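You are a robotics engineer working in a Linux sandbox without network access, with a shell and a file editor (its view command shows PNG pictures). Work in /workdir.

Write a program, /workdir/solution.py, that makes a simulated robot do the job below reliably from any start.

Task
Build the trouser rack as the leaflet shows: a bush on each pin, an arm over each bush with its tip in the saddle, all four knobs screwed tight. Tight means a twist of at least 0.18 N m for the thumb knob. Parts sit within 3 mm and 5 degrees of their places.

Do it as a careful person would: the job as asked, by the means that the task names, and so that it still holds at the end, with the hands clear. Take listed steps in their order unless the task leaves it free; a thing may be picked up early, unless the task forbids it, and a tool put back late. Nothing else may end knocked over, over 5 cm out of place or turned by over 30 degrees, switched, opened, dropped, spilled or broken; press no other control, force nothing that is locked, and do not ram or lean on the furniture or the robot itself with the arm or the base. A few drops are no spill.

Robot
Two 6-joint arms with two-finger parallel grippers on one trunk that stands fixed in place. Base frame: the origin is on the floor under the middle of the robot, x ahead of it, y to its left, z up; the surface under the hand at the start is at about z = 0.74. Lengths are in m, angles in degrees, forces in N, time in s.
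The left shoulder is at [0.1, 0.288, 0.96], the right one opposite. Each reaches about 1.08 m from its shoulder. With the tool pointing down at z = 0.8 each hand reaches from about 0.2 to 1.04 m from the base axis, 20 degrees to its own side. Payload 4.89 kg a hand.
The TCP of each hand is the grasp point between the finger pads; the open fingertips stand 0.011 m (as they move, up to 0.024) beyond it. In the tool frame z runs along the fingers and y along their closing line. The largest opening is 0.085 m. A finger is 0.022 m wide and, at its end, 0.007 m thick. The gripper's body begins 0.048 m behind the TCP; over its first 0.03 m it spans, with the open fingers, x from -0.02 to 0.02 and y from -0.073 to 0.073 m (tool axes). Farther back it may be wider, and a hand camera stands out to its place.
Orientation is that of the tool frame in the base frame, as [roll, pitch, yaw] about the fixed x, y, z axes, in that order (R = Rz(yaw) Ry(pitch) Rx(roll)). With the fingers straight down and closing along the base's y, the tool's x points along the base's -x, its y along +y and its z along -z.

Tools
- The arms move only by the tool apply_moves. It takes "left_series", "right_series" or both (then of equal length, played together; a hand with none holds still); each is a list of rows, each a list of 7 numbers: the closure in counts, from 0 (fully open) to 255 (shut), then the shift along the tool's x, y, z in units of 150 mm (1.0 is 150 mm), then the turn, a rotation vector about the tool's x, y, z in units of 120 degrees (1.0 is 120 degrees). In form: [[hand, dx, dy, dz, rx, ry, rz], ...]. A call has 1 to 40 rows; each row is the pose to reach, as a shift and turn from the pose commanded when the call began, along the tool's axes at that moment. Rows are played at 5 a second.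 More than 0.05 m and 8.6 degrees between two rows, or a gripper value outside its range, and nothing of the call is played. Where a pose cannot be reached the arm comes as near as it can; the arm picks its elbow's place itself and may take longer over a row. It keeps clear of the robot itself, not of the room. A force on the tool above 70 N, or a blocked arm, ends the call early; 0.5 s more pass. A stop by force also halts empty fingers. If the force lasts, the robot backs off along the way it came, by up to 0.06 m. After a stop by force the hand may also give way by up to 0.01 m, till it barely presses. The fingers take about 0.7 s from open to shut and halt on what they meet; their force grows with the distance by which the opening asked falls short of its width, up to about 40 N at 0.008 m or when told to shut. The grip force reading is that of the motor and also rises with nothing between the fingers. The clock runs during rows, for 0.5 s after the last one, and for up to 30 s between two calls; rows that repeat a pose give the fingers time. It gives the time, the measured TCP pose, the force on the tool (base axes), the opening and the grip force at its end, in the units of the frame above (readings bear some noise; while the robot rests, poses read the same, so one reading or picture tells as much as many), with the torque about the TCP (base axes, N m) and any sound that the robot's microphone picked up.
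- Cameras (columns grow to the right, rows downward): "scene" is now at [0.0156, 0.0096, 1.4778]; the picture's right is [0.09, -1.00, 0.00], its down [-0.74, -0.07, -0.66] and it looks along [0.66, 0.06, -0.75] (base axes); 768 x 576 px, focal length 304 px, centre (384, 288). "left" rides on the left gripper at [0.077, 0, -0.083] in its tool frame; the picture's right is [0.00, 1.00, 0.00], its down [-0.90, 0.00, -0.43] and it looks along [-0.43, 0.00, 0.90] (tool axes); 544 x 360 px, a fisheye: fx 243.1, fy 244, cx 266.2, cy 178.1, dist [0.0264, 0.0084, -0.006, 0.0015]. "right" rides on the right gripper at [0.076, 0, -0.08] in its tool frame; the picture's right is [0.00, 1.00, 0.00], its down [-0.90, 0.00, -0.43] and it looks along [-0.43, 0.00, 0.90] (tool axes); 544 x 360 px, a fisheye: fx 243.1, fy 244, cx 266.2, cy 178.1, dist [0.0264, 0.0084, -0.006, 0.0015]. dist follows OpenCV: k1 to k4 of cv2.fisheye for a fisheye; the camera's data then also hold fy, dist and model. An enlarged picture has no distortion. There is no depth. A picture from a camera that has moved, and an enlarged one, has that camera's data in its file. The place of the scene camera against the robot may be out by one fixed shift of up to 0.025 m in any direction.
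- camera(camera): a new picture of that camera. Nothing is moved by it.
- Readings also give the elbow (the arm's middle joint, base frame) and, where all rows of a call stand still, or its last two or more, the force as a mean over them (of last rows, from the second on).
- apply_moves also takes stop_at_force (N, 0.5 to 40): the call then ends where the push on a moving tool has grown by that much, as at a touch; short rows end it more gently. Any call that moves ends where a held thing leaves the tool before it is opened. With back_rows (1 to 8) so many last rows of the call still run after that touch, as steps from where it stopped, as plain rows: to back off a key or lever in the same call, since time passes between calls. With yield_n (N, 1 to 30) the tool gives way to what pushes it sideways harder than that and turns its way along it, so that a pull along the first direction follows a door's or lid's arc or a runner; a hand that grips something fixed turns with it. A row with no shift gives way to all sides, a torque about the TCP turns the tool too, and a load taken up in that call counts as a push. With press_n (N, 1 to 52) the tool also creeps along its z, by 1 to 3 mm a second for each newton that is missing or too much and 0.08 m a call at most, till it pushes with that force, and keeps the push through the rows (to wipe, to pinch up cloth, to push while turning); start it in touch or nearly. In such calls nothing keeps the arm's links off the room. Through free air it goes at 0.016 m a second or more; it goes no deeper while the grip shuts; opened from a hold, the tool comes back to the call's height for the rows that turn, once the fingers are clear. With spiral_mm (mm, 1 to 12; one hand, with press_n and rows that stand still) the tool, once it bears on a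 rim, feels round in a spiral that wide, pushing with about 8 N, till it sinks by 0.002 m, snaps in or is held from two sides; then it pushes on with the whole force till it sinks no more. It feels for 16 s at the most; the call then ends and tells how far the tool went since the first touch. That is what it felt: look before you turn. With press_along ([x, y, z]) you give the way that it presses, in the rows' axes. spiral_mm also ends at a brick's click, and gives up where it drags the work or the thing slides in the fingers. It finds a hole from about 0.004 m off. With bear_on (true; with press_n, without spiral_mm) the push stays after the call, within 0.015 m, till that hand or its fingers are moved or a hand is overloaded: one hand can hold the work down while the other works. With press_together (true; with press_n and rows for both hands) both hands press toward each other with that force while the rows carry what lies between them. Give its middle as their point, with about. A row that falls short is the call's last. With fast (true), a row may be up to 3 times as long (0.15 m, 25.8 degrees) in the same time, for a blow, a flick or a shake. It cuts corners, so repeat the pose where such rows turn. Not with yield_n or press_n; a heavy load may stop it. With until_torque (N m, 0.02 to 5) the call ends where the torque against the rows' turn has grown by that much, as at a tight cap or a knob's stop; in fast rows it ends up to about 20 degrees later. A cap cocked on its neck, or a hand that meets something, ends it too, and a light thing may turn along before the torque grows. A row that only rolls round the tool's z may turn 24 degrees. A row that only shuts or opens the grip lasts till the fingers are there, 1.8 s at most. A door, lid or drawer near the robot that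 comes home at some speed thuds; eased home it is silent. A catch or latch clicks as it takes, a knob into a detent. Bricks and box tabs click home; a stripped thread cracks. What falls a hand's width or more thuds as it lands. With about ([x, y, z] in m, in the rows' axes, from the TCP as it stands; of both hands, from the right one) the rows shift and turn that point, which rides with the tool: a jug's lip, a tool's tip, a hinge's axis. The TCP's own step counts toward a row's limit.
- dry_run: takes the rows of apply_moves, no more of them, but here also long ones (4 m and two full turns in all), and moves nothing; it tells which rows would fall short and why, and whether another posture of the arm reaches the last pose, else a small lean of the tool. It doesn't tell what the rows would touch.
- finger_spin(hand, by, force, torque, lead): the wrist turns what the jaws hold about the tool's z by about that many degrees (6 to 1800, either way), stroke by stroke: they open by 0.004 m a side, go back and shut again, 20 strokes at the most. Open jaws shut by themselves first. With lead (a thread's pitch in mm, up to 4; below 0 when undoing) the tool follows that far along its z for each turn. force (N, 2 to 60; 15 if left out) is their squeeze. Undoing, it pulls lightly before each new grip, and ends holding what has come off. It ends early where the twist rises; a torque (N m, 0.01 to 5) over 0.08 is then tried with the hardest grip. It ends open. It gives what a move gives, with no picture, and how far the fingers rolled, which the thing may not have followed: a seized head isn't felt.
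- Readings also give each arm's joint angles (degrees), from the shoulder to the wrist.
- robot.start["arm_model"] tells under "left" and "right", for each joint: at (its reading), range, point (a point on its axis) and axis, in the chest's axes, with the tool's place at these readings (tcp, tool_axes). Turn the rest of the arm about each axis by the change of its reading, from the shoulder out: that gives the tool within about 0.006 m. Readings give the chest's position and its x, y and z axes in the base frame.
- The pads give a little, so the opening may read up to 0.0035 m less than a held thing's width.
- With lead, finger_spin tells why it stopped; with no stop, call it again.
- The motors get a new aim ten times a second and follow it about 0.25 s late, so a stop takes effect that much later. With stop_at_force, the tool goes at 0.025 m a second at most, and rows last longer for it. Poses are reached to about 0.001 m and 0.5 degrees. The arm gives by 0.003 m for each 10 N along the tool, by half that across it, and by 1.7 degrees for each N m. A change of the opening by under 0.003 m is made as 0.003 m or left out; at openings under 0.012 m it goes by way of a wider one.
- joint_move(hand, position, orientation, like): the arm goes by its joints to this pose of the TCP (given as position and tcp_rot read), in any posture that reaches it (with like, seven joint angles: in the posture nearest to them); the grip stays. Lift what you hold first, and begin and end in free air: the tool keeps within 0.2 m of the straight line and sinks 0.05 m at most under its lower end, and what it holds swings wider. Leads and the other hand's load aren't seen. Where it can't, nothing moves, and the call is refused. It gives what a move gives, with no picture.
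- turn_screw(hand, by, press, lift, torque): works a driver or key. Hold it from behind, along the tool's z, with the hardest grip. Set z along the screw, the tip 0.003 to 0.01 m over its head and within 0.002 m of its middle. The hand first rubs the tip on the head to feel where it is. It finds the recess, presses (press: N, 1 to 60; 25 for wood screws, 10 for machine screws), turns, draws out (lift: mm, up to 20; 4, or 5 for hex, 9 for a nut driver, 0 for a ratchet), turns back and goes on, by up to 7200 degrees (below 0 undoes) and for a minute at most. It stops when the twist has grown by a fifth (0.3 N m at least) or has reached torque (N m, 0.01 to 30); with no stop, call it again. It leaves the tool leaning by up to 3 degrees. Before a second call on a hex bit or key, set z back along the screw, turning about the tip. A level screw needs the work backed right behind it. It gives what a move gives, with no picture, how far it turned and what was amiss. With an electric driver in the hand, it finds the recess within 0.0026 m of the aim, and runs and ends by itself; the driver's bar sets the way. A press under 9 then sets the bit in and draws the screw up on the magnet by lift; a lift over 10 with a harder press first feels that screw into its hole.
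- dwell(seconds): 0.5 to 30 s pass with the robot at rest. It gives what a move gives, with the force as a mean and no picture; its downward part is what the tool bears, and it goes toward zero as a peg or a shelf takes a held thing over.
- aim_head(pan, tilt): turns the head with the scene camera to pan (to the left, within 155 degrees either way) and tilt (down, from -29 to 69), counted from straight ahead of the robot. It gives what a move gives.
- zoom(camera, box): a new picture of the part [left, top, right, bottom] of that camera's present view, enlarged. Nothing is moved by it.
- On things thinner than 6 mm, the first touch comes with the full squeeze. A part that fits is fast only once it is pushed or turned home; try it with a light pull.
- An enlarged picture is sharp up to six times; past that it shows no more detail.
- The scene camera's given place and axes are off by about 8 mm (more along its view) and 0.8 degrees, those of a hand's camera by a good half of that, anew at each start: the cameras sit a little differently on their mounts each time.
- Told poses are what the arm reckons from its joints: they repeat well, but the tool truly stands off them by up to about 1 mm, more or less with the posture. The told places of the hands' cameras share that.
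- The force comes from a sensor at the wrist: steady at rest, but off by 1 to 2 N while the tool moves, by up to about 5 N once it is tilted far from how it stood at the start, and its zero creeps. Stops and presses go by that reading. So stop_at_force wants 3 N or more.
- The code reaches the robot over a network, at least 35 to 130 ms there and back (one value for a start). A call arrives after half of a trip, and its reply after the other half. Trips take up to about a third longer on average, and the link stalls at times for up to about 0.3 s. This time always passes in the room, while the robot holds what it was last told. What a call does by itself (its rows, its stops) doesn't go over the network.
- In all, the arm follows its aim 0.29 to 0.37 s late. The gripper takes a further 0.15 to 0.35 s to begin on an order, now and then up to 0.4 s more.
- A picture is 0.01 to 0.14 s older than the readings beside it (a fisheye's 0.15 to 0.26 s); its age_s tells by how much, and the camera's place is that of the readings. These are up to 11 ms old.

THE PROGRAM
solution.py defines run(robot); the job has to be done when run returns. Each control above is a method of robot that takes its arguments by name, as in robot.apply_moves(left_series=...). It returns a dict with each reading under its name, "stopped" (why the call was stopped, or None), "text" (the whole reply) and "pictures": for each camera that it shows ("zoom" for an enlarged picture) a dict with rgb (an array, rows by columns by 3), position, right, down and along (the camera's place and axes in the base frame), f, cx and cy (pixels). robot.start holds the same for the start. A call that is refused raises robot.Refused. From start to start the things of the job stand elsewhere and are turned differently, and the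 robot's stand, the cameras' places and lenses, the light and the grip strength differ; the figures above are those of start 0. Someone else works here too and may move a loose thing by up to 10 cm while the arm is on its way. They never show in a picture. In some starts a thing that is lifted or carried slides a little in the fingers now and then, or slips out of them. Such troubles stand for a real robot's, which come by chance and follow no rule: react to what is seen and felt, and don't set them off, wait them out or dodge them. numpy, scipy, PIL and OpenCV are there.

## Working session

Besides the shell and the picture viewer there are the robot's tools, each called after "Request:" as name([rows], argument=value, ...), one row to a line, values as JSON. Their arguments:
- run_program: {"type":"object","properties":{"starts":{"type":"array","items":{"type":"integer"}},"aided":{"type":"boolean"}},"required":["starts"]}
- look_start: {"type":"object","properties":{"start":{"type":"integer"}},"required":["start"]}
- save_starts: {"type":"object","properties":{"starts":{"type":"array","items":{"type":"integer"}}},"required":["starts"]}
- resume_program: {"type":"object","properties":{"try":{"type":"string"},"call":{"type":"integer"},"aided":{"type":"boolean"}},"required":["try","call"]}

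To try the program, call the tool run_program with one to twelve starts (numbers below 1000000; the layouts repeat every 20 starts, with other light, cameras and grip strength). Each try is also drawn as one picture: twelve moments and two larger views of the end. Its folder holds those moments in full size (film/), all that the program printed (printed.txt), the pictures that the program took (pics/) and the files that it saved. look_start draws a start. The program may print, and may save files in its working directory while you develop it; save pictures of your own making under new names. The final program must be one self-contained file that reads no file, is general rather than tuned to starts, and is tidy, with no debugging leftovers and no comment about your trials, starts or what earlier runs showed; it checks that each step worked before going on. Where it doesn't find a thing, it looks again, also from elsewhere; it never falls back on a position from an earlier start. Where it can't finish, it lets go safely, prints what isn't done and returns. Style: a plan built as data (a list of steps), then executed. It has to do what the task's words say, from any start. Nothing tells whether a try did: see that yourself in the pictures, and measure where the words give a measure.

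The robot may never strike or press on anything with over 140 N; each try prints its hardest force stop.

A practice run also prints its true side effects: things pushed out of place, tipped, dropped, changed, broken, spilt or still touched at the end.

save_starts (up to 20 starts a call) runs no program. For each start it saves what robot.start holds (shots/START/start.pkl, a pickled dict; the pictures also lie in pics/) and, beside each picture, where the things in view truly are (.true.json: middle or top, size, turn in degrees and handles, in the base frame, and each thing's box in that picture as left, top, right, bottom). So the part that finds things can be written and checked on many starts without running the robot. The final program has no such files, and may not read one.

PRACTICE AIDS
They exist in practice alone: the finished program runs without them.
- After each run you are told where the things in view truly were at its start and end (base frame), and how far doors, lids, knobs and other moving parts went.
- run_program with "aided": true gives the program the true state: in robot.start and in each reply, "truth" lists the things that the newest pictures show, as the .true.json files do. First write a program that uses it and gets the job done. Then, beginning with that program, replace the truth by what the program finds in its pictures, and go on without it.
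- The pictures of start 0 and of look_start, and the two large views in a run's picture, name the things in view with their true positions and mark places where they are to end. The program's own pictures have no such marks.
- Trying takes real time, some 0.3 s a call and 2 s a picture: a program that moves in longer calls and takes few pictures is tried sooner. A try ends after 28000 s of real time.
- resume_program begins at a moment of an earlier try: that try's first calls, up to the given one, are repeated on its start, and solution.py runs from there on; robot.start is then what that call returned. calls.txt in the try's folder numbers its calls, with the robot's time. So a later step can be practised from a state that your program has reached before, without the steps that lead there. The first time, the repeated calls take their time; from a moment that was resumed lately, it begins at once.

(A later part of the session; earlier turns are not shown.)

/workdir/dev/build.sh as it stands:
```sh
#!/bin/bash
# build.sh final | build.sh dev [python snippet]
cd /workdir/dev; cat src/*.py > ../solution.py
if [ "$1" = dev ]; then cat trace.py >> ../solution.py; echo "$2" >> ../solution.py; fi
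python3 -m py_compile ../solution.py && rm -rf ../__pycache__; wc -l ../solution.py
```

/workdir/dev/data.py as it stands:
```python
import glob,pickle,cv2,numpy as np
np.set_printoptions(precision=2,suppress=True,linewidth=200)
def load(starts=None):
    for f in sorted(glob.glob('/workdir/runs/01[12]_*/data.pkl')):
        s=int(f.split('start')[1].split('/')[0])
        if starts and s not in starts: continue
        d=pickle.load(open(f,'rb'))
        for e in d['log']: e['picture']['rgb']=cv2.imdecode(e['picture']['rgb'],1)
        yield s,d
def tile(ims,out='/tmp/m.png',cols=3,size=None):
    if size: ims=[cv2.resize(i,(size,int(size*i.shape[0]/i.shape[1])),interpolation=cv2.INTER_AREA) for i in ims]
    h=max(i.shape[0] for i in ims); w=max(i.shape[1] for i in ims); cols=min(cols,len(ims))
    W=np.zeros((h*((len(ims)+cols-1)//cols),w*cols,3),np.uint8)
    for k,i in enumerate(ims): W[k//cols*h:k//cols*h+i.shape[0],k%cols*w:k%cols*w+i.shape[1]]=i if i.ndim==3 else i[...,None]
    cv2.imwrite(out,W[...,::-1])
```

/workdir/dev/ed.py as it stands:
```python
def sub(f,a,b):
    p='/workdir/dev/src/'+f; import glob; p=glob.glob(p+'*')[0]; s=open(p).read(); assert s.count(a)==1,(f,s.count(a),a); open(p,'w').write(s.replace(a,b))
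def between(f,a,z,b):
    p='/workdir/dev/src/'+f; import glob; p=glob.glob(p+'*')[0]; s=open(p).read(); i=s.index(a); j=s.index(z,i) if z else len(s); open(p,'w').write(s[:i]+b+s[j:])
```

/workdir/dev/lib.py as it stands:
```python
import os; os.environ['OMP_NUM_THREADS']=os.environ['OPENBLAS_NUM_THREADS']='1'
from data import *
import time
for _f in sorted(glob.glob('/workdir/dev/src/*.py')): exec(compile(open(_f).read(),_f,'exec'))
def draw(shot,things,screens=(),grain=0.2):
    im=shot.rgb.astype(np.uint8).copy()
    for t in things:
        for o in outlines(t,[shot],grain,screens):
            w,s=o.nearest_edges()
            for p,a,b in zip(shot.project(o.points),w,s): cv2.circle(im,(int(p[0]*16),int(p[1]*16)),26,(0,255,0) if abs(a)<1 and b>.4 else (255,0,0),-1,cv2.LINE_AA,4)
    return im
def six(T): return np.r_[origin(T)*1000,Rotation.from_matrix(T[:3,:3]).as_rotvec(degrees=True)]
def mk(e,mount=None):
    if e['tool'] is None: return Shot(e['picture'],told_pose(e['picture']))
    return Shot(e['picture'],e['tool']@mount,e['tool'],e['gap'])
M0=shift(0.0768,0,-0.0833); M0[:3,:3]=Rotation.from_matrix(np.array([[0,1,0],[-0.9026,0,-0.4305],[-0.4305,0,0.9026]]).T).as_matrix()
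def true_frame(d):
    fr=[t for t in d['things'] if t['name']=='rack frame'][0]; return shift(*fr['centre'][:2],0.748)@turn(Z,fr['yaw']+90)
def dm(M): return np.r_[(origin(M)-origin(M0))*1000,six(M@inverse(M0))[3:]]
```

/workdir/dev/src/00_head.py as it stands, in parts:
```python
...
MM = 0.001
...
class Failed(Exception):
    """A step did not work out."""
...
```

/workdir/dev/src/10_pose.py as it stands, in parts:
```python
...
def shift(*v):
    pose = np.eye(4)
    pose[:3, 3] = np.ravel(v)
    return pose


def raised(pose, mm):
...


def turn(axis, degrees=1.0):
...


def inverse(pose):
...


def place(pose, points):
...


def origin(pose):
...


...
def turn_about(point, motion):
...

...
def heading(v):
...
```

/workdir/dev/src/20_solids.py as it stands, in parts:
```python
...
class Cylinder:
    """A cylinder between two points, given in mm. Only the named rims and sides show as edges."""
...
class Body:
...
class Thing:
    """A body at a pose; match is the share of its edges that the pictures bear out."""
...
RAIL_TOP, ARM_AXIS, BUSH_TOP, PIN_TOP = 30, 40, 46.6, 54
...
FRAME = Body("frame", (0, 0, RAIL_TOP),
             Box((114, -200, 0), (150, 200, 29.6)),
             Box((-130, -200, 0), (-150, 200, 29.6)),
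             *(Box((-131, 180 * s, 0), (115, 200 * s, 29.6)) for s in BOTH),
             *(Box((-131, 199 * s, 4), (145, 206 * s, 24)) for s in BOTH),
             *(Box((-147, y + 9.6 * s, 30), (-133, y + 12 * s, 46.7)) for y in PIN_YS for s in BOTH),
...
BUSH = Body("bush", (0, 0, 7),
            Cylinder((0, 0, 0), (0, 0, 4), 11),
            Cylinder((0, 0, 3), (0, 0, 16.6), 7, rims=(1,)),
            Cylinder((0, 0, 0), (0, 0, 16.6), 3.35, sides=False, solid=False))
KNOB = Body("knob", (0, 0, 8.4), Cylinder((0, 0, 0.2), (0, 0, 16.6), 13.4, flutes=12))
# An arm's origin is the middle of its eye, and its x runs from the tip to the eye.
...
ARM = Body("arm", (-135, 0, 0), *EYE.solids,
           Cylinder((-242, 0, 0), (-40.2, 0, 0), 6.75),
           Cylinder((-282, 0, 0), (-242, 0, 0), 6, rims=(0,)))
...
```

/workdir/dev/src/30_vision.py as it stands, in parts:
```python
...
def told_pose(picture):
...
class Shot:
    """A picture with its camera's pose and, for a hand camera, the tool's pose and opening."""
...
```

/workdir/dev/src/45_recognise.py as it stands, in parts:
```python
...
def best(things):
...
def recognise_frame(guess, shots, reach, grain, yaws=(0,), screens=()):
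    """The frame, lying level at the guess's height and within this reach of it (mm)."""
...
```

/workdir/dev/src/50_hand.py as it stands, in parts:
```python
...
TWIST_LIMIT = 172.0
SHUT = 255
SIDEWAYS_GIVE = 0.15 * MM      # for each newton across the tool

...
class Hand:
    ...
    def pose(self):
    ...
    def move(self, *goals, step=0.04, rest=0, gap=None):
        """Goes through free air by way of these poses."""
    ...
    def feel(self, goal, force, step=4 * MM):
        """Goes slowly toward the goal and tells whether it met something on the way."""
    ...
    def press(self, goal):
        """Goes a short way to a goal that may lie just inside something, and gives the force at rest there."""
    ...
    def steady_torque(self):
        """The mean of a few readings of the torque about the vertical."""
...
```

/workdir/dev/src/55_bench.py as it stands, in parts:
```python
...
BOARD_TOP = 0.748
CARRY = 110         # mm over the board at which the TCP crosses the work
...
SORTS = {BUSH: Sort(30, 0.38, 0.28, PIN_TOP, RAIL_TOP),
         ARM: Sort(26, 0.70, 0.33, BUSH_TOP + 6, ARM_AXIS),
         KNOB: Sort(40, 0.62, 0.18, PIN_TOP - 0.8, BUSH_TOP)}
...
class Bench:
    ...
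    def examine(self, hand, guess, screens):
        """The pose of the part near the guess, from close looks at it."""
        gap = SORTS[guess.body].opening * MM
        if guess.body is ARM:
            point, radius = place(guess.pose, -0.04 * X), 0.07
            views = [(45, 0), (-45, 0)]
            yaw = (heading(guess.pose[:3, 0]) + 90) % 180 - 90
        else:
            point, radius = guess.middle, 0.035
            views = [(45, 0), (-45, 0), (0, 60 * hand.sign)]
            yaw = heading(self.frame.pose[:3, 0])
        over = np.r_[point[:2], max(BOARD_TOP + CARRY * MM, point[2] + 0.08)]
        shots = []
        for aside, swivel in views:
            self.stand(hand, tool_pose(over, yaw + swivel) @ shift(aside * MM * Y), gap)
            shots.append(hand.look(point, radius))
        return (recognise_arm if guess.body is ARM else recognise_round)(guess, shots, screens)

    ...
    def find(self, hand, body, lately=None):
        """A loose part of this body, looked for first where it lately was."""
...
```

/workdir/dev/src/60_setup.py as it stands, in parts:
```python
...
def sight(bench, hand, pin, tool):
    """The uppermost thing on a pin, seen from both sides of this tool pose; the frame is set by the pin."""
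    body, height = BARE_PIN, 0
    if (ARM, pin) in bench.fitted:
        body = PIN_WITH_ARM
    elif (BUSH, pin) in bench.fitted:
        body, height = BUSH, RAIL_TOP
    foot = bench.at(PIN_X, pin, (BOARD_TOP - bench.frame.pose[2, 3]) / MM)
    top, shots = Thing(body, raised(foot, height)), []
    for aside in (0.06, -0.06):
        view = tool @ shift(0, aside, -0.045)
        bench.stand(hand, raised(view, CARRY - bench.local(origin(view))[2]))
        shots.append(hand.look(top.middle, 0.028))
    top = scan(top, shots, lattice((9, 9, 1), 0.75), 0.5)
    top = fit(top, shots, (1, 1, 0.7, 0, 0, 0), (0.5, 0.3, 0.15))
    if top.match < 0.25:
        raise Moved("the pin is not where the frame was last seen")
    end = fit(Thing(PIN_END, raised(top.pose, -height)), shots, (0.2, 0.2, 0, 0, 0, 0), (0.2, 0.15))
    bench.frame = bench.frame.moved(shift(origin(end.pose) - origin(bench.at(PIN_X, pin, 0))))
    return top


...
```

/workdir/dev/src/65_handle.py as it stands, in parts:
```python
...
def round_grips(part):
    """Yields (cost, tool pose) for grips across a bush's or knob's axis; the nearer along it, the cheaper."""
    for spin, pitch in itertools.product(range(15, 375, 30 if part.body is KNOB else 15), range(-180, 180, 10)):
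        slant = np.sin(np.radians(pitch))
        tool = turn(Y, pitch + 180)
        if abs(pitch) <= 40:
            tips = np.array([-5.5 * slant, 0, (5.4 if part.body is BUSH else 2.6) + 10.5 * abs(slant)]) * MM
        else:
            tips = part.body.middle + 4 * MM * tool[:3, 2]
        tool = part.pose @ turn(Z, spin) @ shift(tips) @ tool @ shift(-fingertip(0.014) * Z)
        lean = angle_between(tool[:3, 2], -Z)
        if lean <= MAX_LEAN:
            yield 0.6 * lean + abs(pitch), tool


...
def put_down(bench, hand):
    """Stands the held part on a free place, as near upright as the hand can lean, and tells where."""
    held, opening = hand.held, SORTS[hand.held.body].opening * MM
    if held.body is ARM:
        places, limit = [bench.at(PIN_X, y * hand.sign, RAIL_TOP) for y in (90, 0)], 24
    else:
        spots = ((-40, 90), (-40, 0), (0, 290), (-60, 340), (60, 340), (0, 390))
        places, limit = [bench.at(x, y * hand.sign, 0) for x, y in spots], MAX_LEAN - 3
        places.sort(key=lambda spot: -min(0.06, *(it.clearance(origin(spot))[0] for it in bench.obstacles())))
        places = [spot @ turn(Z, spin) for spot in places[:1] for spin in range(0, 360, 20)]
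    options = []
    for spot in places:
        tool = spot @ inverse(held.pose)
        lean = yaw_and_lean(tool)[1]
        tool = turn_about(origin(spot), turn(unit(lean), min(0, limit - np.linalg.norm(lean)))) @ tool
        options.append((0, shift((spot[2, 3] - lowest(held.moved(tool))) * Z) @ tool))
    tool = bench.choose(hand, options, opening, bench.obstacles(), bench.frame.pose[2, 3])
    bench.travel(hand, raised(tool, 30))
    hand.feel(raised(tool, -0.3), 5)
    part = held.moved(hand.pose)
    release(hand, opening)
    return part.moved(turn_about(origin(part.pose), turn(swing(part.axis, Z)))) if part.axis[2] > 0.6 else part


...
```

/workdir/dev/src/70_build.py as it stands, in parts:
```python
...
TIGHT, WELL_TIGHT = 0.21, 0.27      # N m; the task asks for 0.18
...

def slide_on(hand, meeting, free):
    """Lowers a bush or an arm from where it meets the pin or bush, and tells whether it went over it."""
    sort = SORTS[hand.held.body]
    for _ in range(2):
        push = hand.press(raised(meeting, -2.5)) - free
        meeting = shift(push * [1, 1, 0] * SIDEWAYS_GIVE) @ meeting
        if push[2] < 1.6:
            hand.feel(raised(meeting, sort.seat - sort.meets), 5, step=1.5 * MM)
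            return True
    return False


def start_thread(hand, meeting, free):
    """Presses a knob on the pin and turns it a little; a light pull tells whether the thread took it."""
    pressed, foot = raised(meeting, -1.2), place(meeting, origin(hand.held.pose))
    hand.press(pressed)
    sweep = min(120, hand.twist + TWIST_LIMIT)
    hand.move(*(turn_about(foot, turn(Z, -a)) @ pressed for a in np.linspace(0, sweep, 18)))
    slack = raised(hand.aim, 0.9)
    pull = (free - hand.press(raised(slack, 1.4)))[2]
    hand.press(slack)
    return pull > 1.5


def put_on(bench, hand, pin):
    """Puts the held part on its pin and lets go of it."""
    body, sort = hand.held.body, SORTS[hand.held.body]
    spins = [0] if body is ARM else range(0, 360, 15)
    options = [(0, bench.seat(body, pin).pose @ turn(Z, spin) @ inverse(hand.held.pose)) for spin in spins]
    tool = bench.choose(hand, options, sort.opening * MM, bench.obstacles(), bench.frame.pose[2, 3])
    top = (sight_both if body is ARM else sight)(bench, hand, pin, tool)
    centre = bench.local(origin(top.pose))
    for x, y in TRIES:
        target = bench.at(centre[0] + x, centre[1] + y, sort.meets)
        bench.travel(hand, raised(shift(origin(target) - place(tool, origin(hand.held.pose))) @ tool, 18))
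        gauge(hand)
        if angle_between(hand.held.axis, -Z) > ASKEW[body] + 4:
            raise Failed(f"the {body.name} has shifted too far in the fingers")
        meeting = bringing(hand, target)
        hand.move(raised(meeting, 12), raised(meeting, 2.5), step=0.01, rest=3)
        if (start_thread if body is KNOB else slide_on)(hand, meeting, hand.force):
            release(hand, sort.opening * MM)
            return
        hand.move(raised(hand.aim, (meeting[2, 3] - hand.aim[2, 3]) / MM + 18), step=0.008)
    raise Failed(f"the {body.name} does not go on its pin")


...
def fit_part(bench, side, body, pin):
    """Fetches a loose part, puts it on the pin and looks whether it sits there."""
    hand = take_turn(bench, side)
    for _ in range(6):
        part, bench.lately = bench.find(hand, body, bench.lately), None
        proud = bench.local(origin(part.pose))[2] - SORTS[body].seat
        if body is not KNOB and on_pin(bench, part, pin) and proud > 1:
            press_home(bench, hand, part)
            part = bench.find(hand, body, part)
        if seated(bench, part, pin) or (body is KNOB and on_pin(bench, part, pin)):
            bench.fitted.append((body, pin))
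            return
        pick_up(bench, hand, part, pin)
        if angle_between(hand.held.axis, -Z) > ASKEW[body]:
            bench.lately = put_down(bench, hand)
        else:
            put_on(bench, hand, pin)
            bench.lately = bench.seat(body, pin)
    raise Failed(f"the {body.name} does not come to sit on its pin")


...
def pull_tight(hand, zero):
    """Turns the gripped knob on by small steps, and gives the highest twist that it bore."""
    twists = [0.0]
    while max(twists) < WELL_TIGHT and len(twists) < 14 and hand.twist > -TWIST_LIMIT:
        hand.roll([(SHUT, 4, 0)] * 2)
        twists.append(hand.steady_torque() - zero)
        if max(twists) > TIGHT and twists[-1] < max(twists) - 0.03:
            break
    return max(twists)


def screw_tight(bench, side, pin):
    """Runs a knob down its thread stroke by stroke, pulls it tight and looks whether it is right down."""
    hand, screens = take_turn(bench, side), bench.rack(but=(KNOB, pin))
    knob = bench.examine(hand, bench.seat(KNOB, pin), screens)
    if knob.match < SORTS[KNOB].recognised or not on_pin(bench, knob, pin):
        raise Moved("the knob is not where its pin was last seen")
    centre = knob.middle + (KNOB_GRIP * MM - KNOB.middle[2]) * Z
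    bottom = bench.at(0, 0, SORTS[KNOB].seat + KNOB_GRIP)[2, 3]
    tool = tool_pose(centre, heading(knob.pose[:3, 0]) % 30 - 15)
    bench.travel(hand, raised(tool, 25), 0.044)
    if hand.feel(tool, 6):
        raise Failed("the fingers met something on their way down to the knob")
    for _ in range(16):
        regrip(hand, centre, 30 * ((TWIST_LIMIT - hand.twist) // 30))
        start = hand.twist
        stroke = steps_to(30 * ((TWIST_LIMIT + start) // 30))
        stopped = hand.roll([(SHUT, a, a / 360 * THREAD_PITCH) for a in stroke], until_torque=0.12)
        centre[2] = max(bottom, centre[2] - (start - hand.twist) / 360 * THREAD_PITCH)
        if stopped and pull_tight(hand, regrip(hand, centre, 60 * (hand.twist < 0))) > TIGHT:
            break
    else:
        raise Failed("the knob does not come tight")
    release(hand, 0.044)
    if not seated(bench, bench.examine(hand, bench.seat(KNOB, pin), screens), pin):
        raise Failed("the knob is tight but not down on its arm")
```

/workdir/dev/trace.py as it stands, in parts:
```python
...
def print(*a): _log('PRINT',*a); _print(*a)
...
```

```bash
cd /workdir/dev; python3 - <<'E'
from ed import *
sub('20','Cylinder((0, 0, 0.2), (0, 0, 16.6), 13.4, flutes=12))','Cylinder((0, 0, 1), (0, 0, 16.2), 13.45, flutes=12))')
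sub('20','KNOB = Body("knob", (0, 0, 8.4)','KNOB = Body("knob", (0, 0, 8.6)')
sub('65','range(15, 375, 30 if','range(0, 360, 30 if')
sub('65','hand.feel(raised(tool, -0.3), 5)','hand.feel(raised(tool, -1), 5)')
sub('70','heading(knob.pose[:3, 0]) % 30 - 15)','heading(knob.pose[:3, 0]) % 30)')
between('70','def slide_on(','def put_on','''def slide_on(hand, meeting, free):
    """Lowers a bush from where it meets the pin, and tells whether it went over it."""
    for _ in range(2):
        push = hand.press(raised(meeting, -3)) - free
        meeting = shift(push * [1, 1, 0] * SIDEWAYS_GIVE) @ meeting
        if push[2] < 2:
            hand.feel(raised(meeting, RAIL_TOP - PIN_TOP), 8)
            return True
    return False


def hook_on(hand, meeting, free):
    """Lowers an arm's eye over the bush as far as it easily goes; a tight one is pressed home later."""
    hand.feel(raised(meeting, ARM_AXIS - SORTS[ARM].meets), 6, step=1.5 * MM)
    return hand.pose[2, 3] < meeting[2, 3] + MM


def start_thread(hand, meeting, free):
    """Presses a knob on the pin and turns it a little; a light pull tells whether the thread took it."""
    for depth in (1, 2, 3):
        pressed = raised(meeting, -depth)
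        if (hand.press(pressed) - free)[2] > 1:
            break
    foot, sweep = place(meeting, origin(hand.held.pose)), min(120, hand.twist + TWIST_LIMIT)
    hand.move(*(turn_about(foot, turn(Z, -a)) @ pressed for a in np.linspace(0, sweep, 18)))
    for _ in range(4):
        pull = (free - hand.press(raised(hand.aim, 0.9)))[2]
        if pull > 1.8:
            hand.press(raised(hand.aim, -pull * LENGTHWAYS_GIVE / MM))
            return True
    return False


''')
sub('70','if (start_thread if body is KNOB else slide_on)(hand, meeting, hand.force):','if {BUSH: slide_on, ARM: hook_on, KNOB: start_thread}[body](hand, meeting, hand.force):')
sub('50','SIDEWAYS_GIVE = 0.15 * MM      # for each newton across the tool','SIDEWAYS_GIVE, LENGTHWAYS_GIVE = 0.15 * MM, 0.3 * MM       # for each newton on the tool')
sub('70','part, bench.lately = bench.find(hand, body, bench.lately), None','part = bench.lately = bench.find(hand, body, bench.lately)')
sub('70','''            bench.fitted.append((body, pin))
''','''            bench.fitted.append((body, pin))
            bench.lately = None
''')
sub('70','twists.append(hand.steady_torque() - zero)','twists.append((hand.steady_torque() if hand.torque - zero > TIGHT else hand.torque) - zero)')
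between('55','        if guess.body is ARM:\n            point, radius','        shots = []','''        if guess.body is ARM:
            spot, point, radius = origin(guess.pose), place(guess.pose, -0.035 * X), 0.07
            views = [(50, 0), (-50, 0)]
            yaw = (heading(guess.pose[:3, 0]) + 90) % 180 - 90
        else:
            spot, point, radius = guess.middle, guess.middle, 0.035
            views = [(45, 0), (-45, 0), (0, 60 * hand.sign)]
            yaw = heading(self.frame.pose[:3, 0])
        over = np.r_[spot[:2], max(BOARD_TOP + CARRY * MM, spot[2] + 0.08)]
''')
sub('60','if top.match < 0.25:','if top.match < (0.4 if body is BUSH else 0.25):')
E
sed -n '31,40p' ../runs/019_start3/log.txt | cut -c1-150; grep -h "spot the frame\|find the frame" ../runs/019*/log.txt; ls ../runs/019_start3/pics | head -5; cat t_fr.py
```

```text
 148.3 survey s28 b[-157 -267]0.81 b[  11 -429]0.73 a[  10 -381]0.99 a[  12 -315]0.99 k[  78 -424]1.12 k[ -23 -250]1.10
 157.5 examine #10 bush [-157.4 -266.4   -1.1] tilt 0.5 hd -0.0 m 0.77 | truth d[-0.4 -1.  -1.2] t0
 157.5 choose [-157.2 -266.2   27.9] yaw 0 lean [-0.  0.] room 11.1 floor 6.1
 161.6 PRINT Trying to put the bush on the outer right pin: the bush is no longer where it was seen
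 167.4 survey s33 b[ -91 -249]0.75 b[  11 -429]0.74 a[  11 -381]0.99 a[ -23 -314]0.99 k[  78 -424]1.14 k[ -23 -250]1.13
 176.6 examine #11 bush [ -90.2 -248.3   -0.7] tilt 0.5 hd 0.1 m 0.79 | truth d[-0.4 -1.5 -0.9] t0
 176.6 choose [ -90.  -248.2   28.3] yaw 0 lean [-0.  0.] room 13.7 floor 6.2
 183.9 feel False F [0.7 0.1 0.4] err [0.1 0.3 0.4]
 187.4 gauge #12 [-0.52 -0.04 29.28] axis [ 0.1 -0.  -0.1] gap 13.7 m 0.83 | truth d[ 0.4 -0.3 -1.3] t0
 187.4 choose [ 131.5 -135.1   59.3] yaw 15 lean [-0.  0.] room 6.9 floor 36.5
   7.8 carry_out ===== spot the frame True [451.5   1.4 748.   -0.   -0.   -1.4] 0.33 real 10 call 4
  31.9 carry_out ===== find the frame True [526.8   9.2 748.   -0.   -0.    0.4] 0.57 real 30 call 13
   7.1 carry_out ===== spot the frame True [518.2 -59.4 748.   -0.    0.   -0. ] 0.59 real 9 call 4
  30.9 carry_out ===== find the frame True [524.4 -41.4 748.    0.    0.    0.2] 0.54 real 29 call 13
   7.3 carry_out ===== spot the frame True [625.5  32.9 748.    0.   -0.    0.4] 0.63 real 10 call 4
  32.1 carry_out ===== find the frame True [625.2  10.6 748.    0.   -0.    0.2] 0.60 real 32 call 13
000_left.json
000_left.png
000_right.json
000_right.png
000_scene.json
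from lib import *
MS=pickle.load(open('mounts.pkl','rb'))
for s,d in load():
    F=true_frame(d); g=lambda t:[e for e in d['log'] if e['tag']==t]; t0=time.time()
    err=lambda f:'%s %.2f'%(six(inverse(F)@f.pose)[[0,1,5]].round(0),f.match)
    f=recognise_frame(Thing(FRAME,shift(.58,0,.748)),[mk(g('scene')[0])],250,5,range(-30,31,3)); row=[err(f)]
    f=recognise_frame(f,[mk(g('scenez')[0])],40,3,(-2,0,2)); row.append(err(f))
    C=g('calhi')
    for k in (0,3):
        sh=[mk(e,MS[s,e['side']]) for e in C[k:k+3]]
        for S in (sh[:1],sh[:2]):
            h=recognise_frame(f,S,90,2,range(-3,4)); row.append(err(h))
    row.append(err(recognise_frame(f.moved(shift(.07,.09,0)),S,20,2,range(-3,4))))
    print(s,*row,'%.1fs'%(time.time()-t0),sep=' | ')
```

```bash
cd /workdir/dev; ls ../runs/019_start3/pics | grep scene; cat > t_fr2.py <<'E'
from lib import *
import json
C=[(s,true_frame(d),mk([e for e in d['log'] if e['tag']=='scene'][0])) for s,d in load()]
f=sorted(glob.glob('../runs/019_start3/pics/*scene.json'))[1]; p=json.load(open(f)); p['rgb']=cv2.imread(f[:-4]+'png')[...,::-1]
C.append((3,shift(.525,.01,.748),Shot(p,told_pose(p))))
for s,F,sh in C:
    t0=time.time(); err=lambda f:'%s %.2f'%(six(inverse(F)@f.pose)[[0,1,5]].round(0),f.match)
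    print(s,*[err(recognise_frame(Thing(FRAME,shift(.58,0,.748+dz)),[sh],250,5,range(-30,31,3))) for dz in (-.03,-.015,0,.015,.03)],'%.1f'%(time.time()-t0),sep=' | ')
E
python3 t_fr2.py
```

```text
000_scene.json
000_scene.png
005_scene.json
005_scene.png
4 | [  6. -16.  -1.] 0.44 | [ -4. -18.  -1.] 0.60 | [-15. -15.  -1.] 0.54 | [-41. -14.  -0.] 0.40 | [-51.  -6.  -1.] 0.49 | 17.3
1 | [-2.  8. -1.] 0.60 | [-12.   9.  -1.] 0.55 | [-19.   8.  -0.] 0.38 | [-41.   1.  -0.] 0.46 | [-100.   -1.   -1.] 0.32 | 14.4
13 | [21. 14.  0.] 0.45 | [11. 17.  0.] 0.48 | [21. 19.  0.] 0.55 | [ 9. 20.  0.] 0.62 | [-3. 16.  1.] 0.47 | 14.0
14 | [21.  1.  2.] 0.41 | [12.  2.  1.] 0.56 | [0. 1. 1.] 0.64 | [-10.   1.   2.] 0.47 | [-36.  -5.   2.] 0.47 | 13.7
17 | [  0. -17.  -0.] 0.51 | [11.  0. -1.] 0.44 | [-1. -3. -0.] 0.56 | [-13.  -4.  -0.] 0.56 | [-42.  -2.  -0.] 0.42 | 13.2
5 | [ 11. -21.  -0.] 0.41 | [  3. -20.   0.] 0.56 | [-44. -19.   0.] 0.41 | [-27. -19.   0.] 0.43 | [-37. -24.   1.] 0.46 | 13.2
7 | [-0. 32.  0.] 0.48 | [ 9. 27. -0.] 0.38 | [-0. 22.  0.] 0.64 | [-13.  21.   1.] 0.61 | [-39.  23.   0.] 0.41 | 13.3
8 | [-5. -5.  0.] 0.46 | [ 8. -3.  2.] 0.35 | [-6.  2.  0.] 0.51 | [-19.   3.   0.] 0.54 | [-38.   7.  -0.] 0.36 | 12.7
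9 | [ 7. -2.  0.] 0.48 | [17. 16.  0.] 0.46 | [ 6. 13.  0.] 0.58 | [-5. 15. -0.] 0.46 | [-32.  21.   0.] 0.42 | 13.3
3 | [ -7. -12.  -0.] 0.56 | [-16.  -9.  -0.] 0.52 | [-73.  -9.  -1.] 0.33 | [-84. -16.  -0.] 0.33 | [-97. -19.  -0.] 0.36 | 14.1
```

```bash
cd /workdir/dev; python3 - <<'E'
from ed import *
between('60','        frame = recognise_frame(guess, [Shot(picture','    raise Failed("the head camera','''        shots = [Shot(picture, raised(told_pose(picture), out)) for out in (-20, 0, 20)]
        frame = best(recognise_frame(guess, [shot], 250, 5, range(-30, 31, 3)) for shot in shots)
        if frame.match > 0.35:
            bench.frame = frame
            return
''')
E
./build.sh dev "PLAN=[s for s in PLAN if 'screw' not in s.title]"
```

```text
1447 ../solution.py
```

Request:
run_program(starts=[100,101,104,107,108,109,111,113,114,115], aided=true)

```text
start 100: the program ran to its end; ended at 1017 s after 584 calls; force stops 0; side effects: none; picture: runs/022_start100/film.png
truly, at the start (base frame, m): rack frame middle [0.682, 0.115, 0.775], turned -89.0 degrees; nylon bush middle [0.498, 0.368, 0.752], turned -112.0 degrees; trouser arm middle [0.676, 0.43, 0.762], turned -89.0 degrees; nylon bush middle [0.633, 0.364, 0.756], turned -89.0 degrees; trouser arm middle [0.675, 0.495, 0.762], turned -89.0 degrees; nylon bush middle [0.623, -0.322, 0.756], turned -20.0 degrees; trouser arm middle [0.688, -0.2, 0.762], turned -89.0 degrees; nylon bush middle [0.642, -0.136, 0.756], turned -89.0 degrees; trouser arm middle [0.69, -0.265, 0.762], turned -89.0 degrees; thumb knob middle [0.734, 0.386, 0.756], turned 156.0 degrees; thumb knob middle [0.831, 0.379, 0.756], turned 43.0 degrees; thumb knob middle [0.689, -0.143, 0.756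], turned 122.0 degrees; thumb knob middle [0.765, -0.148, 0.756], turned -4.0 degrees; cream work board middle [0.682, 0.115, 0.748], turned -89.0 degrees
truly, at the end (base frame, m): rack frame middle [0.684, 0.115, 0.775], turned -89.0 degrees; nylon bush middle [0.812, 0.253, 0.786], turned -134.0 degrees; trouser arm middle [0.68, 0.161, 0.788], turned -89.0 degrees; nylon bush middle [0.814, 0.164, 0.786], turned -165.0 degrees; trouser arm middle [0.677, 0.25, 0.788], turned -89.0 degrees; nylon bush middle [0.82, -0.017, 0.786], turned 3.0 degrees; trouser arm middle [0.685, -0.02, 0.788], turned -89.0 degrees; nylon bush middle [0.817, 0.074, 0.786], turned -75.0 degrees; trouser arm middle [0.682, 0.071, 0.788], turned -89.0 degrees; thumb knob middle [0.815, 0.164, 0.809], turned 0.0 degrees; thumb knob middle [0.813, 0.253, 0.809], turned -106.0 degrees; thumb knob middle [0.817, 0.074, 0.809], turned 47.0 degrees; thumb knob middle [0.819, -0.016, 0.809], turned -119.0 degrees
Trying to put the bush on the inner left pin: the bush is no longer where it was seen
Trying to put the knob on the outer left pin: the left hand did not get to its place (stopped in row 5 (left hand): the held thing left the tool; the commanded pose is now the measured one)
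Trying to put the knob on the outer left pin: the fingers met something on their way down to the knob
Trying to put the knob on the outer left pin: the fingers met something on their way down to the knob
Trying to put the knob on the outer left pin: the knob is no longer where it was seen
Trying to put the knob on the inner right pin: the right hand did not get to its place (stopped in row 6 (right hand): the held thing left the tool; the commanded pose is now the measured one)
The rack is built: four bushes, four arms, four knobs screwed tight.

start 101: the program ran to its end; ended at 864 s after 504 calls; force stops 0; side effects: none; picture: runs/022_start101/film.png
truly, at the start (base frame, m): rack frame middle [0.532, -0.034, 0.775], turned -90.0 degrees; nylon bush middle [0.488, 0.404, 0.756], turned -5.0 degrees; trouser arm middle [0.53, 0.281, 0.762], turned -90.0 degrees; nylon bush middle [0.486, 0.215, 0.756], turned -90.0 degrees; trouser arm middle [0.53, 0.346, 0.762], turned -90.0 degrees; nylon bush middle [0.446, -0.285, 0.756], turned -94.0 degrees; trouser arm middle [0.533, -0.349, 0.762], turned -90.0 degrees; nylon bush middle [0.437, -0.459, 0.756], turned -63.0 degrees; trouser arm middle [0.533, -0.414, 0.762], turned -90.0 degrees; thumb knob middle [0.708, 0.205, 0.754], turned 21.0 degrees; thumb knob middle [0.636, 0.216, 0.756], turned -90.0 degrees; thumb knob middle [0.568, -0.284, 0.756], turned -90.0 degrees; thumb knob middle [0.678, -0.279, 0.756], turned -176.0 degrees; cream work board middle [0.532, -0.034, 0.748], turned -90.0 degrees; rack leaflet middle [0.888, -0.477, 0.873], turned -94.0 degrees; white lounge t-shirt middle [0.838, -0.132, 0.784], its own corners (two of the hem, then the upper outer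 ends) [[0.932, -0.124, 0.743], [0.828, -0.15, 0.742], [0.919, -0.003, 0.752], [0.907, -0.192, 0.741]], the middle of its top edge [0.728, -0.1, 0.745], 12% lying open
truly, at the end (base frame, m): rack frame middle [0.533, -0.035, 0.775], turned -90.0 degrees; nylon bush middle [0.665, 0.101, 0.786], turned -35.0 degrees; trouser arm middle [0.53, 0.01, 0.788], turned -90.0 degrees; nylon bush middle [0.665, 0.011, 0.786], turned -104.0 degrees; trouser arm middle [0.53, 0.1, 0.788], turned -90.0 degrees; nylon bush middle [0.665, -0.08, 0.786], turned -80.0 degrees; trouser arm middle [0.53, -0.08, 0.788], turned -90.0 degrees; nylon bush middle [0.665, -0.17, 0.786], turned -35.0 degrees; trouser arm middle [0.53, -0.17, 0.788], turned -90.0 degrees; thumb knob middle [0.665, 0.01, 0.809], turned -133.0 degrees; thumb knob middle [0.665, 0.1, 0.809], turned 153.0 degrees; thumb knob middle [0.665, -0.08, 0.809], turned 153.0 degrees; thumb knob middle [0.665, -0.17, 0.809], turned 122.0 degrees
The rack is built: four bushes, four arms, four knobs screwed tight.

start 104: the program ran to its end; ended at 987 s after 550 calls; force stops 0; side effects: none; picture: runs/022_start104/film.png
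truly, at the start (base frame, m): rack frame middle [0.625, -0.04, 0.775], turned -90.0 degrees; nylon bush middle [0.483, 0.227, 0.756], turned 102.0 degrees; trouser arm middle [0.625, 0.275, 0.762], turned -90.0 degrees; nylon bush middle [0.533, 0.195, 0.756], turned -66.0 degrees; trouser arm middle [0.695, 0.396, 0.755], turned -101.0 degrees; nylon bush middle [0.627, -0.459, 0.756], turned 166.0 degrees; trouser arm middle [0.625, -0.355, 0.762], turned -90.0 degrees; nylon bush middle [0.605, -0.314, 0.756], turned -155.0 degrees; trouser arm middle [0.625, -0.42, 0.762], turned -90.0 degrees; thumb knob middle [0.718, 0.228, 0.756], turned 51.0 degrees; thumb knob middle [0.801, 0.197, 0.754], turned 101.0 degrees; thumb knob middle [0.581, -0.487, 0.754], turned -46.0 degrees; thumb knob middle [0.747, -0.305, 0.756], turned 86.0 degrees; cream work board middle [0.625, -0.04, 0.748], turned -90.0 degrees
truly, at the end (base frame, m): rack frame middle [0.627, -0.04, 0.775], turned -90.0 degrees; nylon bush middle [0.759, 0.095, 0.786], turned 101.0 degrees; trouser arm middle [0.624, 0.005, 0.788], turned -90.0 degrees; nylon bush middle [0.758, 0.005, 0.786], turned -27.0 degrees; trouser arm middle [0.625, 0.095, 0.788], turned -90.0 degrees; nylon bush middle [0.758, -0.175, 0.786], turned -150.0 degrees; trouser arm middle [0.624, -0.175, 0.788], turned -90.0 degrees; nylon bush middle [0.758, -0.085, 0.786], turned -141.0 degrees; trouser arm middle [0.624, -0.085, 0.788], turned -90.0 degrees; thumb knob middle [0.759, 0.095, 0.809], turned -89.0 degrees; thumb knob middle [0.759, 0.005, 0.809], turned -29.0 degrees; thumb knob middle [0.759, -0.085, 0.809], turned -56.0 degrees; thumb knob middle [0.759, -0.175, 0.809], turned -43.0 degrees
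Trying to put the arm on the inner left pin: the left hand did not get to its place (stopped in row 6 (left hand): the held thing left the tool; the commanded pose is now the measured one)
Trying to put the knob on the inner right pin: the right hand did not get to its place (stopped in row 16 (right hand): the held thing left the tool; the commanded pose is now the measured one)
The rack is built: four bushes, four arms, four knobs screwed tight.

start 107: the program ran to its end; ended at 941 s after 515 calls; force stops 0; side effects: none; picture: runs/022_start107/film.png
truly, at the start (base frame, m): rack frame middle [0.625, 0.01, 0.775], turned -90.0 degrees; nylon bush middle [0.446, 0.225, 0.752], turned -149.0 degrees; trouser arm middle [0.625, 0.325, 0.762], turned -90.0 degrees; nylon bush middle [0.446, 0.171, 0.752], turned 155.0 degrees; trouser arm middle [0.658, 0.458, 0.753], turned -110.0 degrees; nylon bush middle [0.446, -0.071, 0.752], turned -164.0 degrees; trouser arm middle [0.625, -0.305, 0.762], turned -90.0 degrees; nylon bush middle [0.446, -0.233, 0.753], turned -78.0 degrees; trouser arm middle [0.625, -0.37, 0.762], turned -90.0 degrees; thumb knob middle [0.66, 0.26, 0.756], turned -90.0 degrees; thumb knob middle [0.73, 0.26, 0.756], turned -90.0 degrees; thumb knob middle [0.561, -0.44, 0.753], turned -137.0 degrees; thumb knob middle [0.792, -0.261, 0.756], turned 159.0 degrees; cream work board middle [0.625, 0.01, 0.748], turned -90.0 degrees
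truly, at the end (base frame, m): rack frame middle [0.626, 0.01, 0.775], turned -90.0 degrees; nylon bush middle [0.758, 0.054, 0.786], turned -152.0 degrees; trouser arm middle [0.624, 0.055, 0.788], turned -90.0 degrees; nylon bush middle [0.759, 0.144, 0.786], turned 150.0 degrees; trouser arm middle [0.625, 0.145, 0.788], turned -90.0 degrees; nylon bush middle [0.758, -0.036, 0.786], turned -177.0 degrees; trouser arm middle [0.623, -0.035, 0.788], turned -90.0 degrees; nylon bush middle [0.757, -0.125, 0.786], turned -69.0 degrees; trouser arm middle [0.622, -0.125, 0.788], turned -90.0 degrees; thumb knob middle [0.759, 0.054, 0.809], turned 153.0 degrees; thumb knob middle [0.759, 0.144, 0.809], turned 152.0 degrees; thumb knob middle [0.758, -0.036, 0.809], turned 180.0 degrees; thumb knob middle [0.758, -0.126, 0.809], turned 60.0 degrees
The rack is built: four bushes, four arms, four knobs screwed tight.

start 108: the program ran to its end; ended at 885 s after 474 calls; force stops 0; side effects: none; picture: runs/022_start108/film.png
truly, at the start (base frame, m): rack frame middle [0.675, 0.01, 0.775], turned -90.0 degrees; nylon bush middle [0.56, 0.26, 0.756], turned -90.0 degrees; trouser arm middle [0.675, 0.325, 0.762], turned -90.0 degrees; nylon bush middle [0.608, 0.267, 0.756], turned -30.0 degrees; trouser arm middle [0.713, 0.412, 0.759], turned -94.0 degrees; nylon bush middle [0.56, -0.24, 0.756], turned -90.0 degrees; trouser arm middle [0.675, -0.305, 0.762], turned -90.0 degrees; nylon bush middle [0.657, -0.427, 0.756], turned -167.0 degrees; trouser arm middle [0.675, -0.37, 0.762], turned -90.0 degrees; thumb knob middle [0.775, 0.265, 0.756], turned 161.0 degrees; thumb knob middle [0.837, 0.267, 0.756], turned -23.0 degrees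; thumb knob middle [0.717, -0.435, 0.754], turned 13.0 degrees; thumb knob middle [0.839, -0.244, 0.756], turned 78.0 degrees; rack leaflet middle [1.047, -0.416, 0.873], turned -74.0 degrees; cream work board middle [0.675, 0.01, 0.748], turned -90.0 degrees
truly, at the end (base frame, m): rack frame middle [0.675, 0.01, 0.775], turned -90.0 degrees; nylon bush middle [0.808, 0.145, 0.786], turned -105.0 degrees; trouser arm middle [0.673, 0.145, 0.788], turned -90.0 degrees; nylon bush middle [0.808, 0.055, 0.786], turned -45.0 degrees; trouser arm middle [0.672, 0.055, 0.788], turned -90.0 degrees; nylon bush middle [0.808, -0.08, 0.786], turned -74.0 degrees; trouser arm middle [0.675, -0.305, 0.762], turned -90.0 degrees; nylon bush middle [0.807, -0.035, 0.786], turned -137.0 degrees; trouser arm middle [0.673, -0.08, 0.786], turned -90.0 degrees; thumb knob middle [0.775, 0.265, 0.756], turned 161.0 degrees; thumb knob middle [0.837, 0.267, 0.756], turned -23.0 degrees; thumb knob middle [0.717, -0.435, 0.754], turned 13.0 degrees; thumb knob middle [0.839, -0.244, 0.756], turned 78.0 degrees
Trying to put the arm on the outer right pin: the pin is not where the frame was last seen
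Trying to put the arm on the outer right pin: the pin is not where the frame was last seen
Trying to put the arm on the outer right pin: the pin is not where the frame was last seen
Trying to put the arm on the outer right pin: the pin is not where the frame was last seen
Trying to put the arm on the outer right pin: the pin is not where the frame was last seen
Trying to put the arm on the outer right pin: the pin is not where the frame was last seen
Not done: put the arm on the outer right pin; put the arm on the inner right pin; put the knob on the outer left pin; put the knob on the inner left pin; put the knob on the outer right pin; put the knob on the inner right pin.

start 109: the program ran to its end; ended at 754 s after 394 calls; force stops 0; side effects: none; picture: runs/022_start109/film.png
truly, at the start (base frame, m): rack frame middle [0.642, -0.072, 0.775], turned -83.0 degrees; nylon bush middle [0.465, 0.187, 0.756], turned 26.0 degrees; trouser arm middle [0.619, 0.244, 0.762], turned -89.0 degrees; nylon bush middle [0.594, 0.174, 0.756], turned 130.0 degrees; trouser arm middle [0.617, 0.309, 0.762], turned -89.0 degrees; nylon bush middle [0.518, -0.324, 0.756], turned -89.0 degrees; trouser arm middle [0.635, -0.386, 0.762], turned -89.0 degrees; nylon bush middle [0.646, -0.499, 0.756], turned -78.0 degrees; trouser arm middle [0.636, -0.451, 0.762], turned -89.0 degrees; thumb knob middle [0.776, 0.204, 0.756], turned -106.0 degrees; thumb knob middle [0.653, 0.187, 0.756], turned 112.0 degrees; thumb knob middle [0.668, -0.32, 0.756], turned -89.0 degrees; thumb knob middle [0.738, -0.318, 0.756], turned -89.0 degrees; cream work board middle [0.627, -0.071, 0.748], turned -89.0 degrees; white lounge t-shirt middle [0.938, -0.182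, 0.784], its own corners (two of the hem, then the upper outer ends) [[1.032, -0.174, 0.743], [0.928, -0.2, 0.742], [1.019, -0.053, 0.752], [1.007, -0.242, 0.741]], the middle of its top edge [0.828, -0.15, 0.745], 12% lying open
truly, at the end (base frame, m): rack frame middle [0.642, -0.073, 0.775], turned -83.0 degrees; nylon bush middle [0.761, 0.034, 0.786], turned -57.0 degrees; trouser arm middle [0.619, 0.244, 0.762], turned -89.0 degrees; nylon bush middle [0.767, -0.01, 0.786], turned 123.0 degrees; trouser arm middle [0.627, 0.016, 0.786], turned -82.0 degrees; nylon bush middle [0.79, -0.189, 0.786], turned -110.0 degrees; trouser arm middle [0.635, -0.386, 0.762], turned -89.0 degrees; nylon bush middle [0.779, -0.1, 0.786], turned -56.0 degrees; trouser arm middle [0.636, -0.451, 0.762], turned -89.0 degrees; thumb knob middle [0.776, 0.204, 0.756], turned -106.0 degrees; thumb knob middle [0.653, 0.187, 0.756], turned 112.0 degrees; thumb knob middle [0.668, -0.32, 0.756], turned -89.0 degrees; thumb knob middle [0.738, -0.318, 0.756], turned -89.0 degrees
Trying to put the arm on the outer left pin: the pin is not where the frame was last seen
Trying to put the arm on the outer left pin: the pin is not where the frame was last seen
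Trying to put the arm on the outer left pin: the pin is not where the frame was last seen
Trying to put the arm on the outer left pin: the pin is not where the frame was last seen
Trying to put the arm on the outer left pin: the pin is not where the frame was last seen
Trying to put the arm on the outer left pin: the pin is not where the frame was last seen
Not done: put the arm on the outer left pin; put the arm on the inner left pin; put the arm on the outer right pin; put the arm on the inner right pin; put the knob on the outer left pin; put the knob on the inner left pin; put the knob on the outer right pin; put the knob on the inner right pin.

start 111: the program ran to its end; ended at 957 s after 525 calls; force stops 0; side effects: none; picture: runs/022_start111/film.png
truly, at the start (base frame, m): rack frame middle [0.526, -0.098, 0.775], turned -89.0 degrees; nylon bush middle [0.346, -0.062, 0.752], turned -74.0 degrees; trouser arm middle [0.52, 0.217, 0.762], turned -89.0 degrees; nylon bush middle [0.476, 0.151, 0.756], turned -89.0 degrees; trouser arm middle [0.559, 0.323, 0.755], turned 85.0 degrees; nylon bush middle [0.524, -0.365, 0.756], turned 61.0 degrees; trouser arm middle [0.532, -0.413, 0.762], turned -89.0 degrees; nylon bush middle [0.373, -0.378, 0.756], turned 10.0 degrees; trouser arm middle [0.534, -0.478, 0.762], turned -89.0 degrees; thumb knob middle [0.543, 0.177, 0.756], turned -4.0 degrees; thumb knob middle [0.626, 0.154, 0.756], turned -89.0 degrees; thumb knob middle [0.471, -0.34, 0.756], turned 126.0 degrees; thumb knob middle [0.675, -0.364, 0.756], turned 150.0 degrees; rack leaflet middle [0.895, -0.507, 0.873], turned -94.0 degrees; olive lounge shorts middle [0.849, 0.135, 0.77], its own corners (two of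 the hem, then the upper outer ends) [[0.898, 0.126, 0.741], [0.894, 0.237, 0.741], [0.777, 0.26, 0.744], [0.752, 0.118, 0.743]], the middle of its top edge [0.826, 0.216, 0.741], 19% lying open
truly, at the end (base frame, m): rack frame middle [0.529, -0.098, 0.775], turned -89.0 degrees; nylon bush middle [0.66, -0.052, 0.786], turned -55.0 degrees; trouser arm middle [0.523, 0.036, 0.788], turned -89.0 degrees; nylon bush middle [0.658, 0.039, 0.786], turned -103.0 degrees; trouser arm middle [0.525, -0.054, 0.788], turned -89.0 degrees; nylon bush middle [0.661, -0.14, 0.786], turned 137.0 degrees; trouser arm middle [0.526, -0.144, 0.788], turned -89.0 degrees; nylon bush middle [0.663, -0.231, 0.786], turned 72.0 degrees; trouser arm middle [0.529, -0.234, 0.788], turned -89.0 degrees; thumb knob middle [0.66, -0.051, 0.809], turned -134.0 degrees; thumb knob middle [0.658, 0.039, 0.809], turned 150.0 degrees; thumb knob middle [0.662, -0.141, 0.809], turned 92.0 degrees; thumb knob middle [0.663, -0.231, 0.809], turned -17.0 degrees
Trying to put the bush on the inner right pin: the fingers missed the bush
The rack is built: four bushes, four arms, four knobs screwed tight.

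start 113: the program ran to its end; ended at 867 s after 483 calls; force stops 0; side effects: none; picture: runs/022_start113/film.png
truly, at the start (base frame, m): rack frame middle [0.625, 0.06, 0.775], turned -90.0 degrees; nylon bush middle [0.446, 0.224, 0.753], turned -4.0 degrees; trouser arm middle [0.625, 0.375, 0.762], turned -90.0 degrees; nylon bush middle [0.591, 0.309, 0.756], turned -157.0 degrees; trouser arm middle [0.657, 0.488, 0.755], turned -80.0 degrees; nylon bush middle [0.583, -0.372, 0.756], turned 65.0 degrees; trouser arm middle [0.668, -0.253, 0.76], turned 90.0 degrees; nylon bush middle [0.568, -0.183, 0.756], turned -117.0 degrees; trouser arm middle [0.625, -0.32, 0.762], turned -90.0 degrees; thumb knob middle [0.638, 0.32, 0.756], turned 66.0 degrees; thumb knob middle [0.73, 0.31, 0.756], turned -90.0 degrees; thumb knob middle [0.624, -0.19, 0.756], turned -165.0 degrees; thumb knob middle [0.726, -0.21, 0.756], turned -15.0 degrees; cream work board middle [0.625, 0.06, 0.748], turned -90.0 degrees
truly, at the end (base frame, m): rack frame middle [0.627, 0.06, 0.775], turned -90.0 degrees; nylon bush middle [0.758, 0.195, 0.786], turned 5.0 degrees; trouser arm middle [0.624, 0.195, 0.788], turned -90.0 degrees; nylon bush middle [0.758, 0.105, 0.786], turned -172.0 degrees; trouser arm middle [0.624, 0.105, 0.788], turned -90.0 degrees; nylon bush middle [0.758, -0.076, 0.786], turned 94.0 degrees; trouser arm middle [0.624, 0.015, 0.788], turned -90.0 degrees; nylon bush middle [0.758, 0.015, 0.786], turned -104.0 degrees; trouser arm middle [0.624, -0.075, 0.788], turned -90.0 degrees; thumb knob middle [0.759, 0.105, 0.809], turned -62.0 degrees; thumb knob middle [0.759, 0.195, 0.809], turned 132.0 degrees; thumb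 knob middle [0.759, 0.015, 0.809], turned 91.0 degrees; thumb knob middle [0.759, -0.075, 0.809], turned -120.0 degrees
The rack is built: four bushes, four arms, four knobs screwed tight.

start 114: the program ran to its end; ended at 935 s after 515 calls; force stops 0; side effects: none; picture: runs/022_start114/film.png
truly, at the start (base frame, m): rack frame middle [0.632, -0.014, 0.775], turned -89.0 degrees; nylon bush middle [0.484, 0.232, 0.756], turned -64.0 degrees; trouser arm middle [0.624, 0.301, 0.762], turned -89.0 degrees; nylon bush middle [0.608, 0.255, 0.756], turned 122.0 degrees; trouser arm middle [0.622, 0.366, 0.762], turned -89.0 degrees; nylon bush middle [0.523, -0.266, 0.756], turned -89.0 degrees; trouser arm middle [0.64, -0.329, 0.762], turned -89.0 degrees; nylon bush middle [0.593, -0.265, 0.756], turned -89.0 degrees; trouser arm middle [0.67, -0.458, 0.754], turned -69.0 degrees; thumb knob middle [0.661, 0.237, 0.756], turned -89.0 degrees; thumb knob middle [0.778, 0.24, 0.756], turned -134.0 degrees; thumb knob middle [0.638, -0.255, 0.756], turned 46.0 degrees; thumb knob middle [0.789, -0.281, 0.756], turned -70.0 degrees; cream work board middle [0.632, -0.014, 0.748], turned -89.0 degrees; olive lounge shorts middle [0.949, 0.184, 0.77], its own corners (two of the hem, then the upper outer ends) [[0.998, 0.176, 0.741], [0.994, 0.287, 0.741], [0.878, 0.309, 0.744], [0.852, 0.168, 0.743]], the middle of its top edge [0.926, 0.266, 0.741], 19% lying open; white lounge t-shirt middle [0.938, -0.133, 0.784], its own corners (two of the hem, then the upper outer ends) [[1.032, -0.125, 0.743], [0.928, -0.151, 0.742], [1.019, -0.004, 0.752], [1.007, -0.192, 0.741]], the middle of its top edge [0.828, -0.101, 0.745], 12%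 lying open
truly, at the end (base frame, m): rack frame middle [0.634, -0.014, 0.775], turned -88.0 degrees; nylon bush middle [0.762, 0.125, 0.786], turned -77.0 degrees; trouser arm middle [0.629, 0.031, 0.788], turned -88.0 degrees; nylon bush middle [0.764, 0.035, 0.786], turned 109.0 degrees; trouser arm middle [0.627, 0.121, 0.788], turned -88.0 degrees; nylon bush middle [0.77, -0.145, 0.786], turned -72.0 degrees; trouser arm middle [0.632, -0.059, 0.788], turned -88.0 degrees; nylon bush middle [0.767, -0.055, 0.786], turned -73.0 degrees; trouser arm middle [0.635, -0.149, 0.788], turned -88.0 degrees; thumb knob middle [0.765, 0.035, 0.809], turned 140.0 degrees; thumb knob middle [0.762, 0.125, 0.809], turned 93.0 degrees; thumb knob middle [0.767, -0.055, 0.809], turned -26.0 degrees; thumb knob middle [0.77, -0.145, 0.809], turned 152.0 degrees
Trying to put the knob on the inner right pin: the fingers missed the knob
The rack is built: four bushes, four arms, four knobs screwed tight.

start 115: the program ran to its end; ended at 876 s after 484 calls; force stops 0; side effects: none; picture: runs/022_start115/film.png
truly, at the start (base frame, m): rack frame middle [0.589, 0.024, 0.775], turned -90.0 degrees; nylon bush middle [0.535, 0.265, 0.756], turned 79.0 degrees; trouser arm middle [0.586, 0.339, 0.762], turned -90.0 degrees; nylon bush middle [0.43, 0.271, 0.756], turned -176.0 degrees; trouser arm middle [0.586, 0.404, 0.762], turned -90.0 degrees; nylon bush middle [0.398, -0.257, 0.748], turned -139.0 degrees; trouser arm middle [0.591, -0.291, 0.762], turned -90.0 degrees; nylon bush middle [0.546, -0.227, 0.756], turned -90.0 degrees; trouser arm middle [0.563, -0.366, 0.759], turned -92.0 degrees; thumb knob middle [0.645, 0.288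, 0.756], turned -36.0 degrees; thumb knob middle [0.692, 0.275, 0.756], turned -90.0 degrees; thumb knob middle [0.497, -0.231, 0.756], turned -94.0 degrees; thumb knob middle [0.729, -0.223, 0.756], turned -3.0 degrees; olive lounge shorts middle [0.899, 0.234, 0.77], its own corners (two of the hem, then the upper outer ends) [[0.948, 0.226, 0.741], [0.944, 0.337, 0.741], [0.828, 0.359, 0.744], [0.802, 0.218, 0.743]], the middle of its top edge [0.876, 0.316, 0.741], 19% lying open
truly, at the end (base frame, m): rack frame middle [0.59, 0.022, 0.775], turned -90.0 degrees; nylon bush middle [0.721, 0.068, 0.786], turned 58.0 degrees; trouser arm middle [0.586, 0.067, 0.788], turned -90.0 degrees; nylon bush middle [0.721, 0.157, 0.786], turned 169.0 degrees; trouser arm middle [0.587, 0.157, 0.788], turned -90.0 degrees; nylon bush middle [0.722, -0.112, 0.786], turned -123.0 degrees; trouser arm middle [0.587, -0.113, 0.788], turned -90.0 degrees; nylon bush middle [0.721, -0.023, 0.786], turned -75.0 degrees; trouser arm middle [0.587, -0.023, 0.788], turned -90.0 degrees; thumb knob middle [0.722, 0.067, 0.809], turned 177.0 degrees; thumb knob middle [0.722, 0.157, 0.809], turned 149.0 degrees; thumb knob middle [0.722, -0.023, 0.809], turned 151.0 degrees; thumb knob middle [0.722, -0.113, 0.809], turned -122.0 degrees
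The rack is built: four bushes, four arms, four knobs screwed tight.
```

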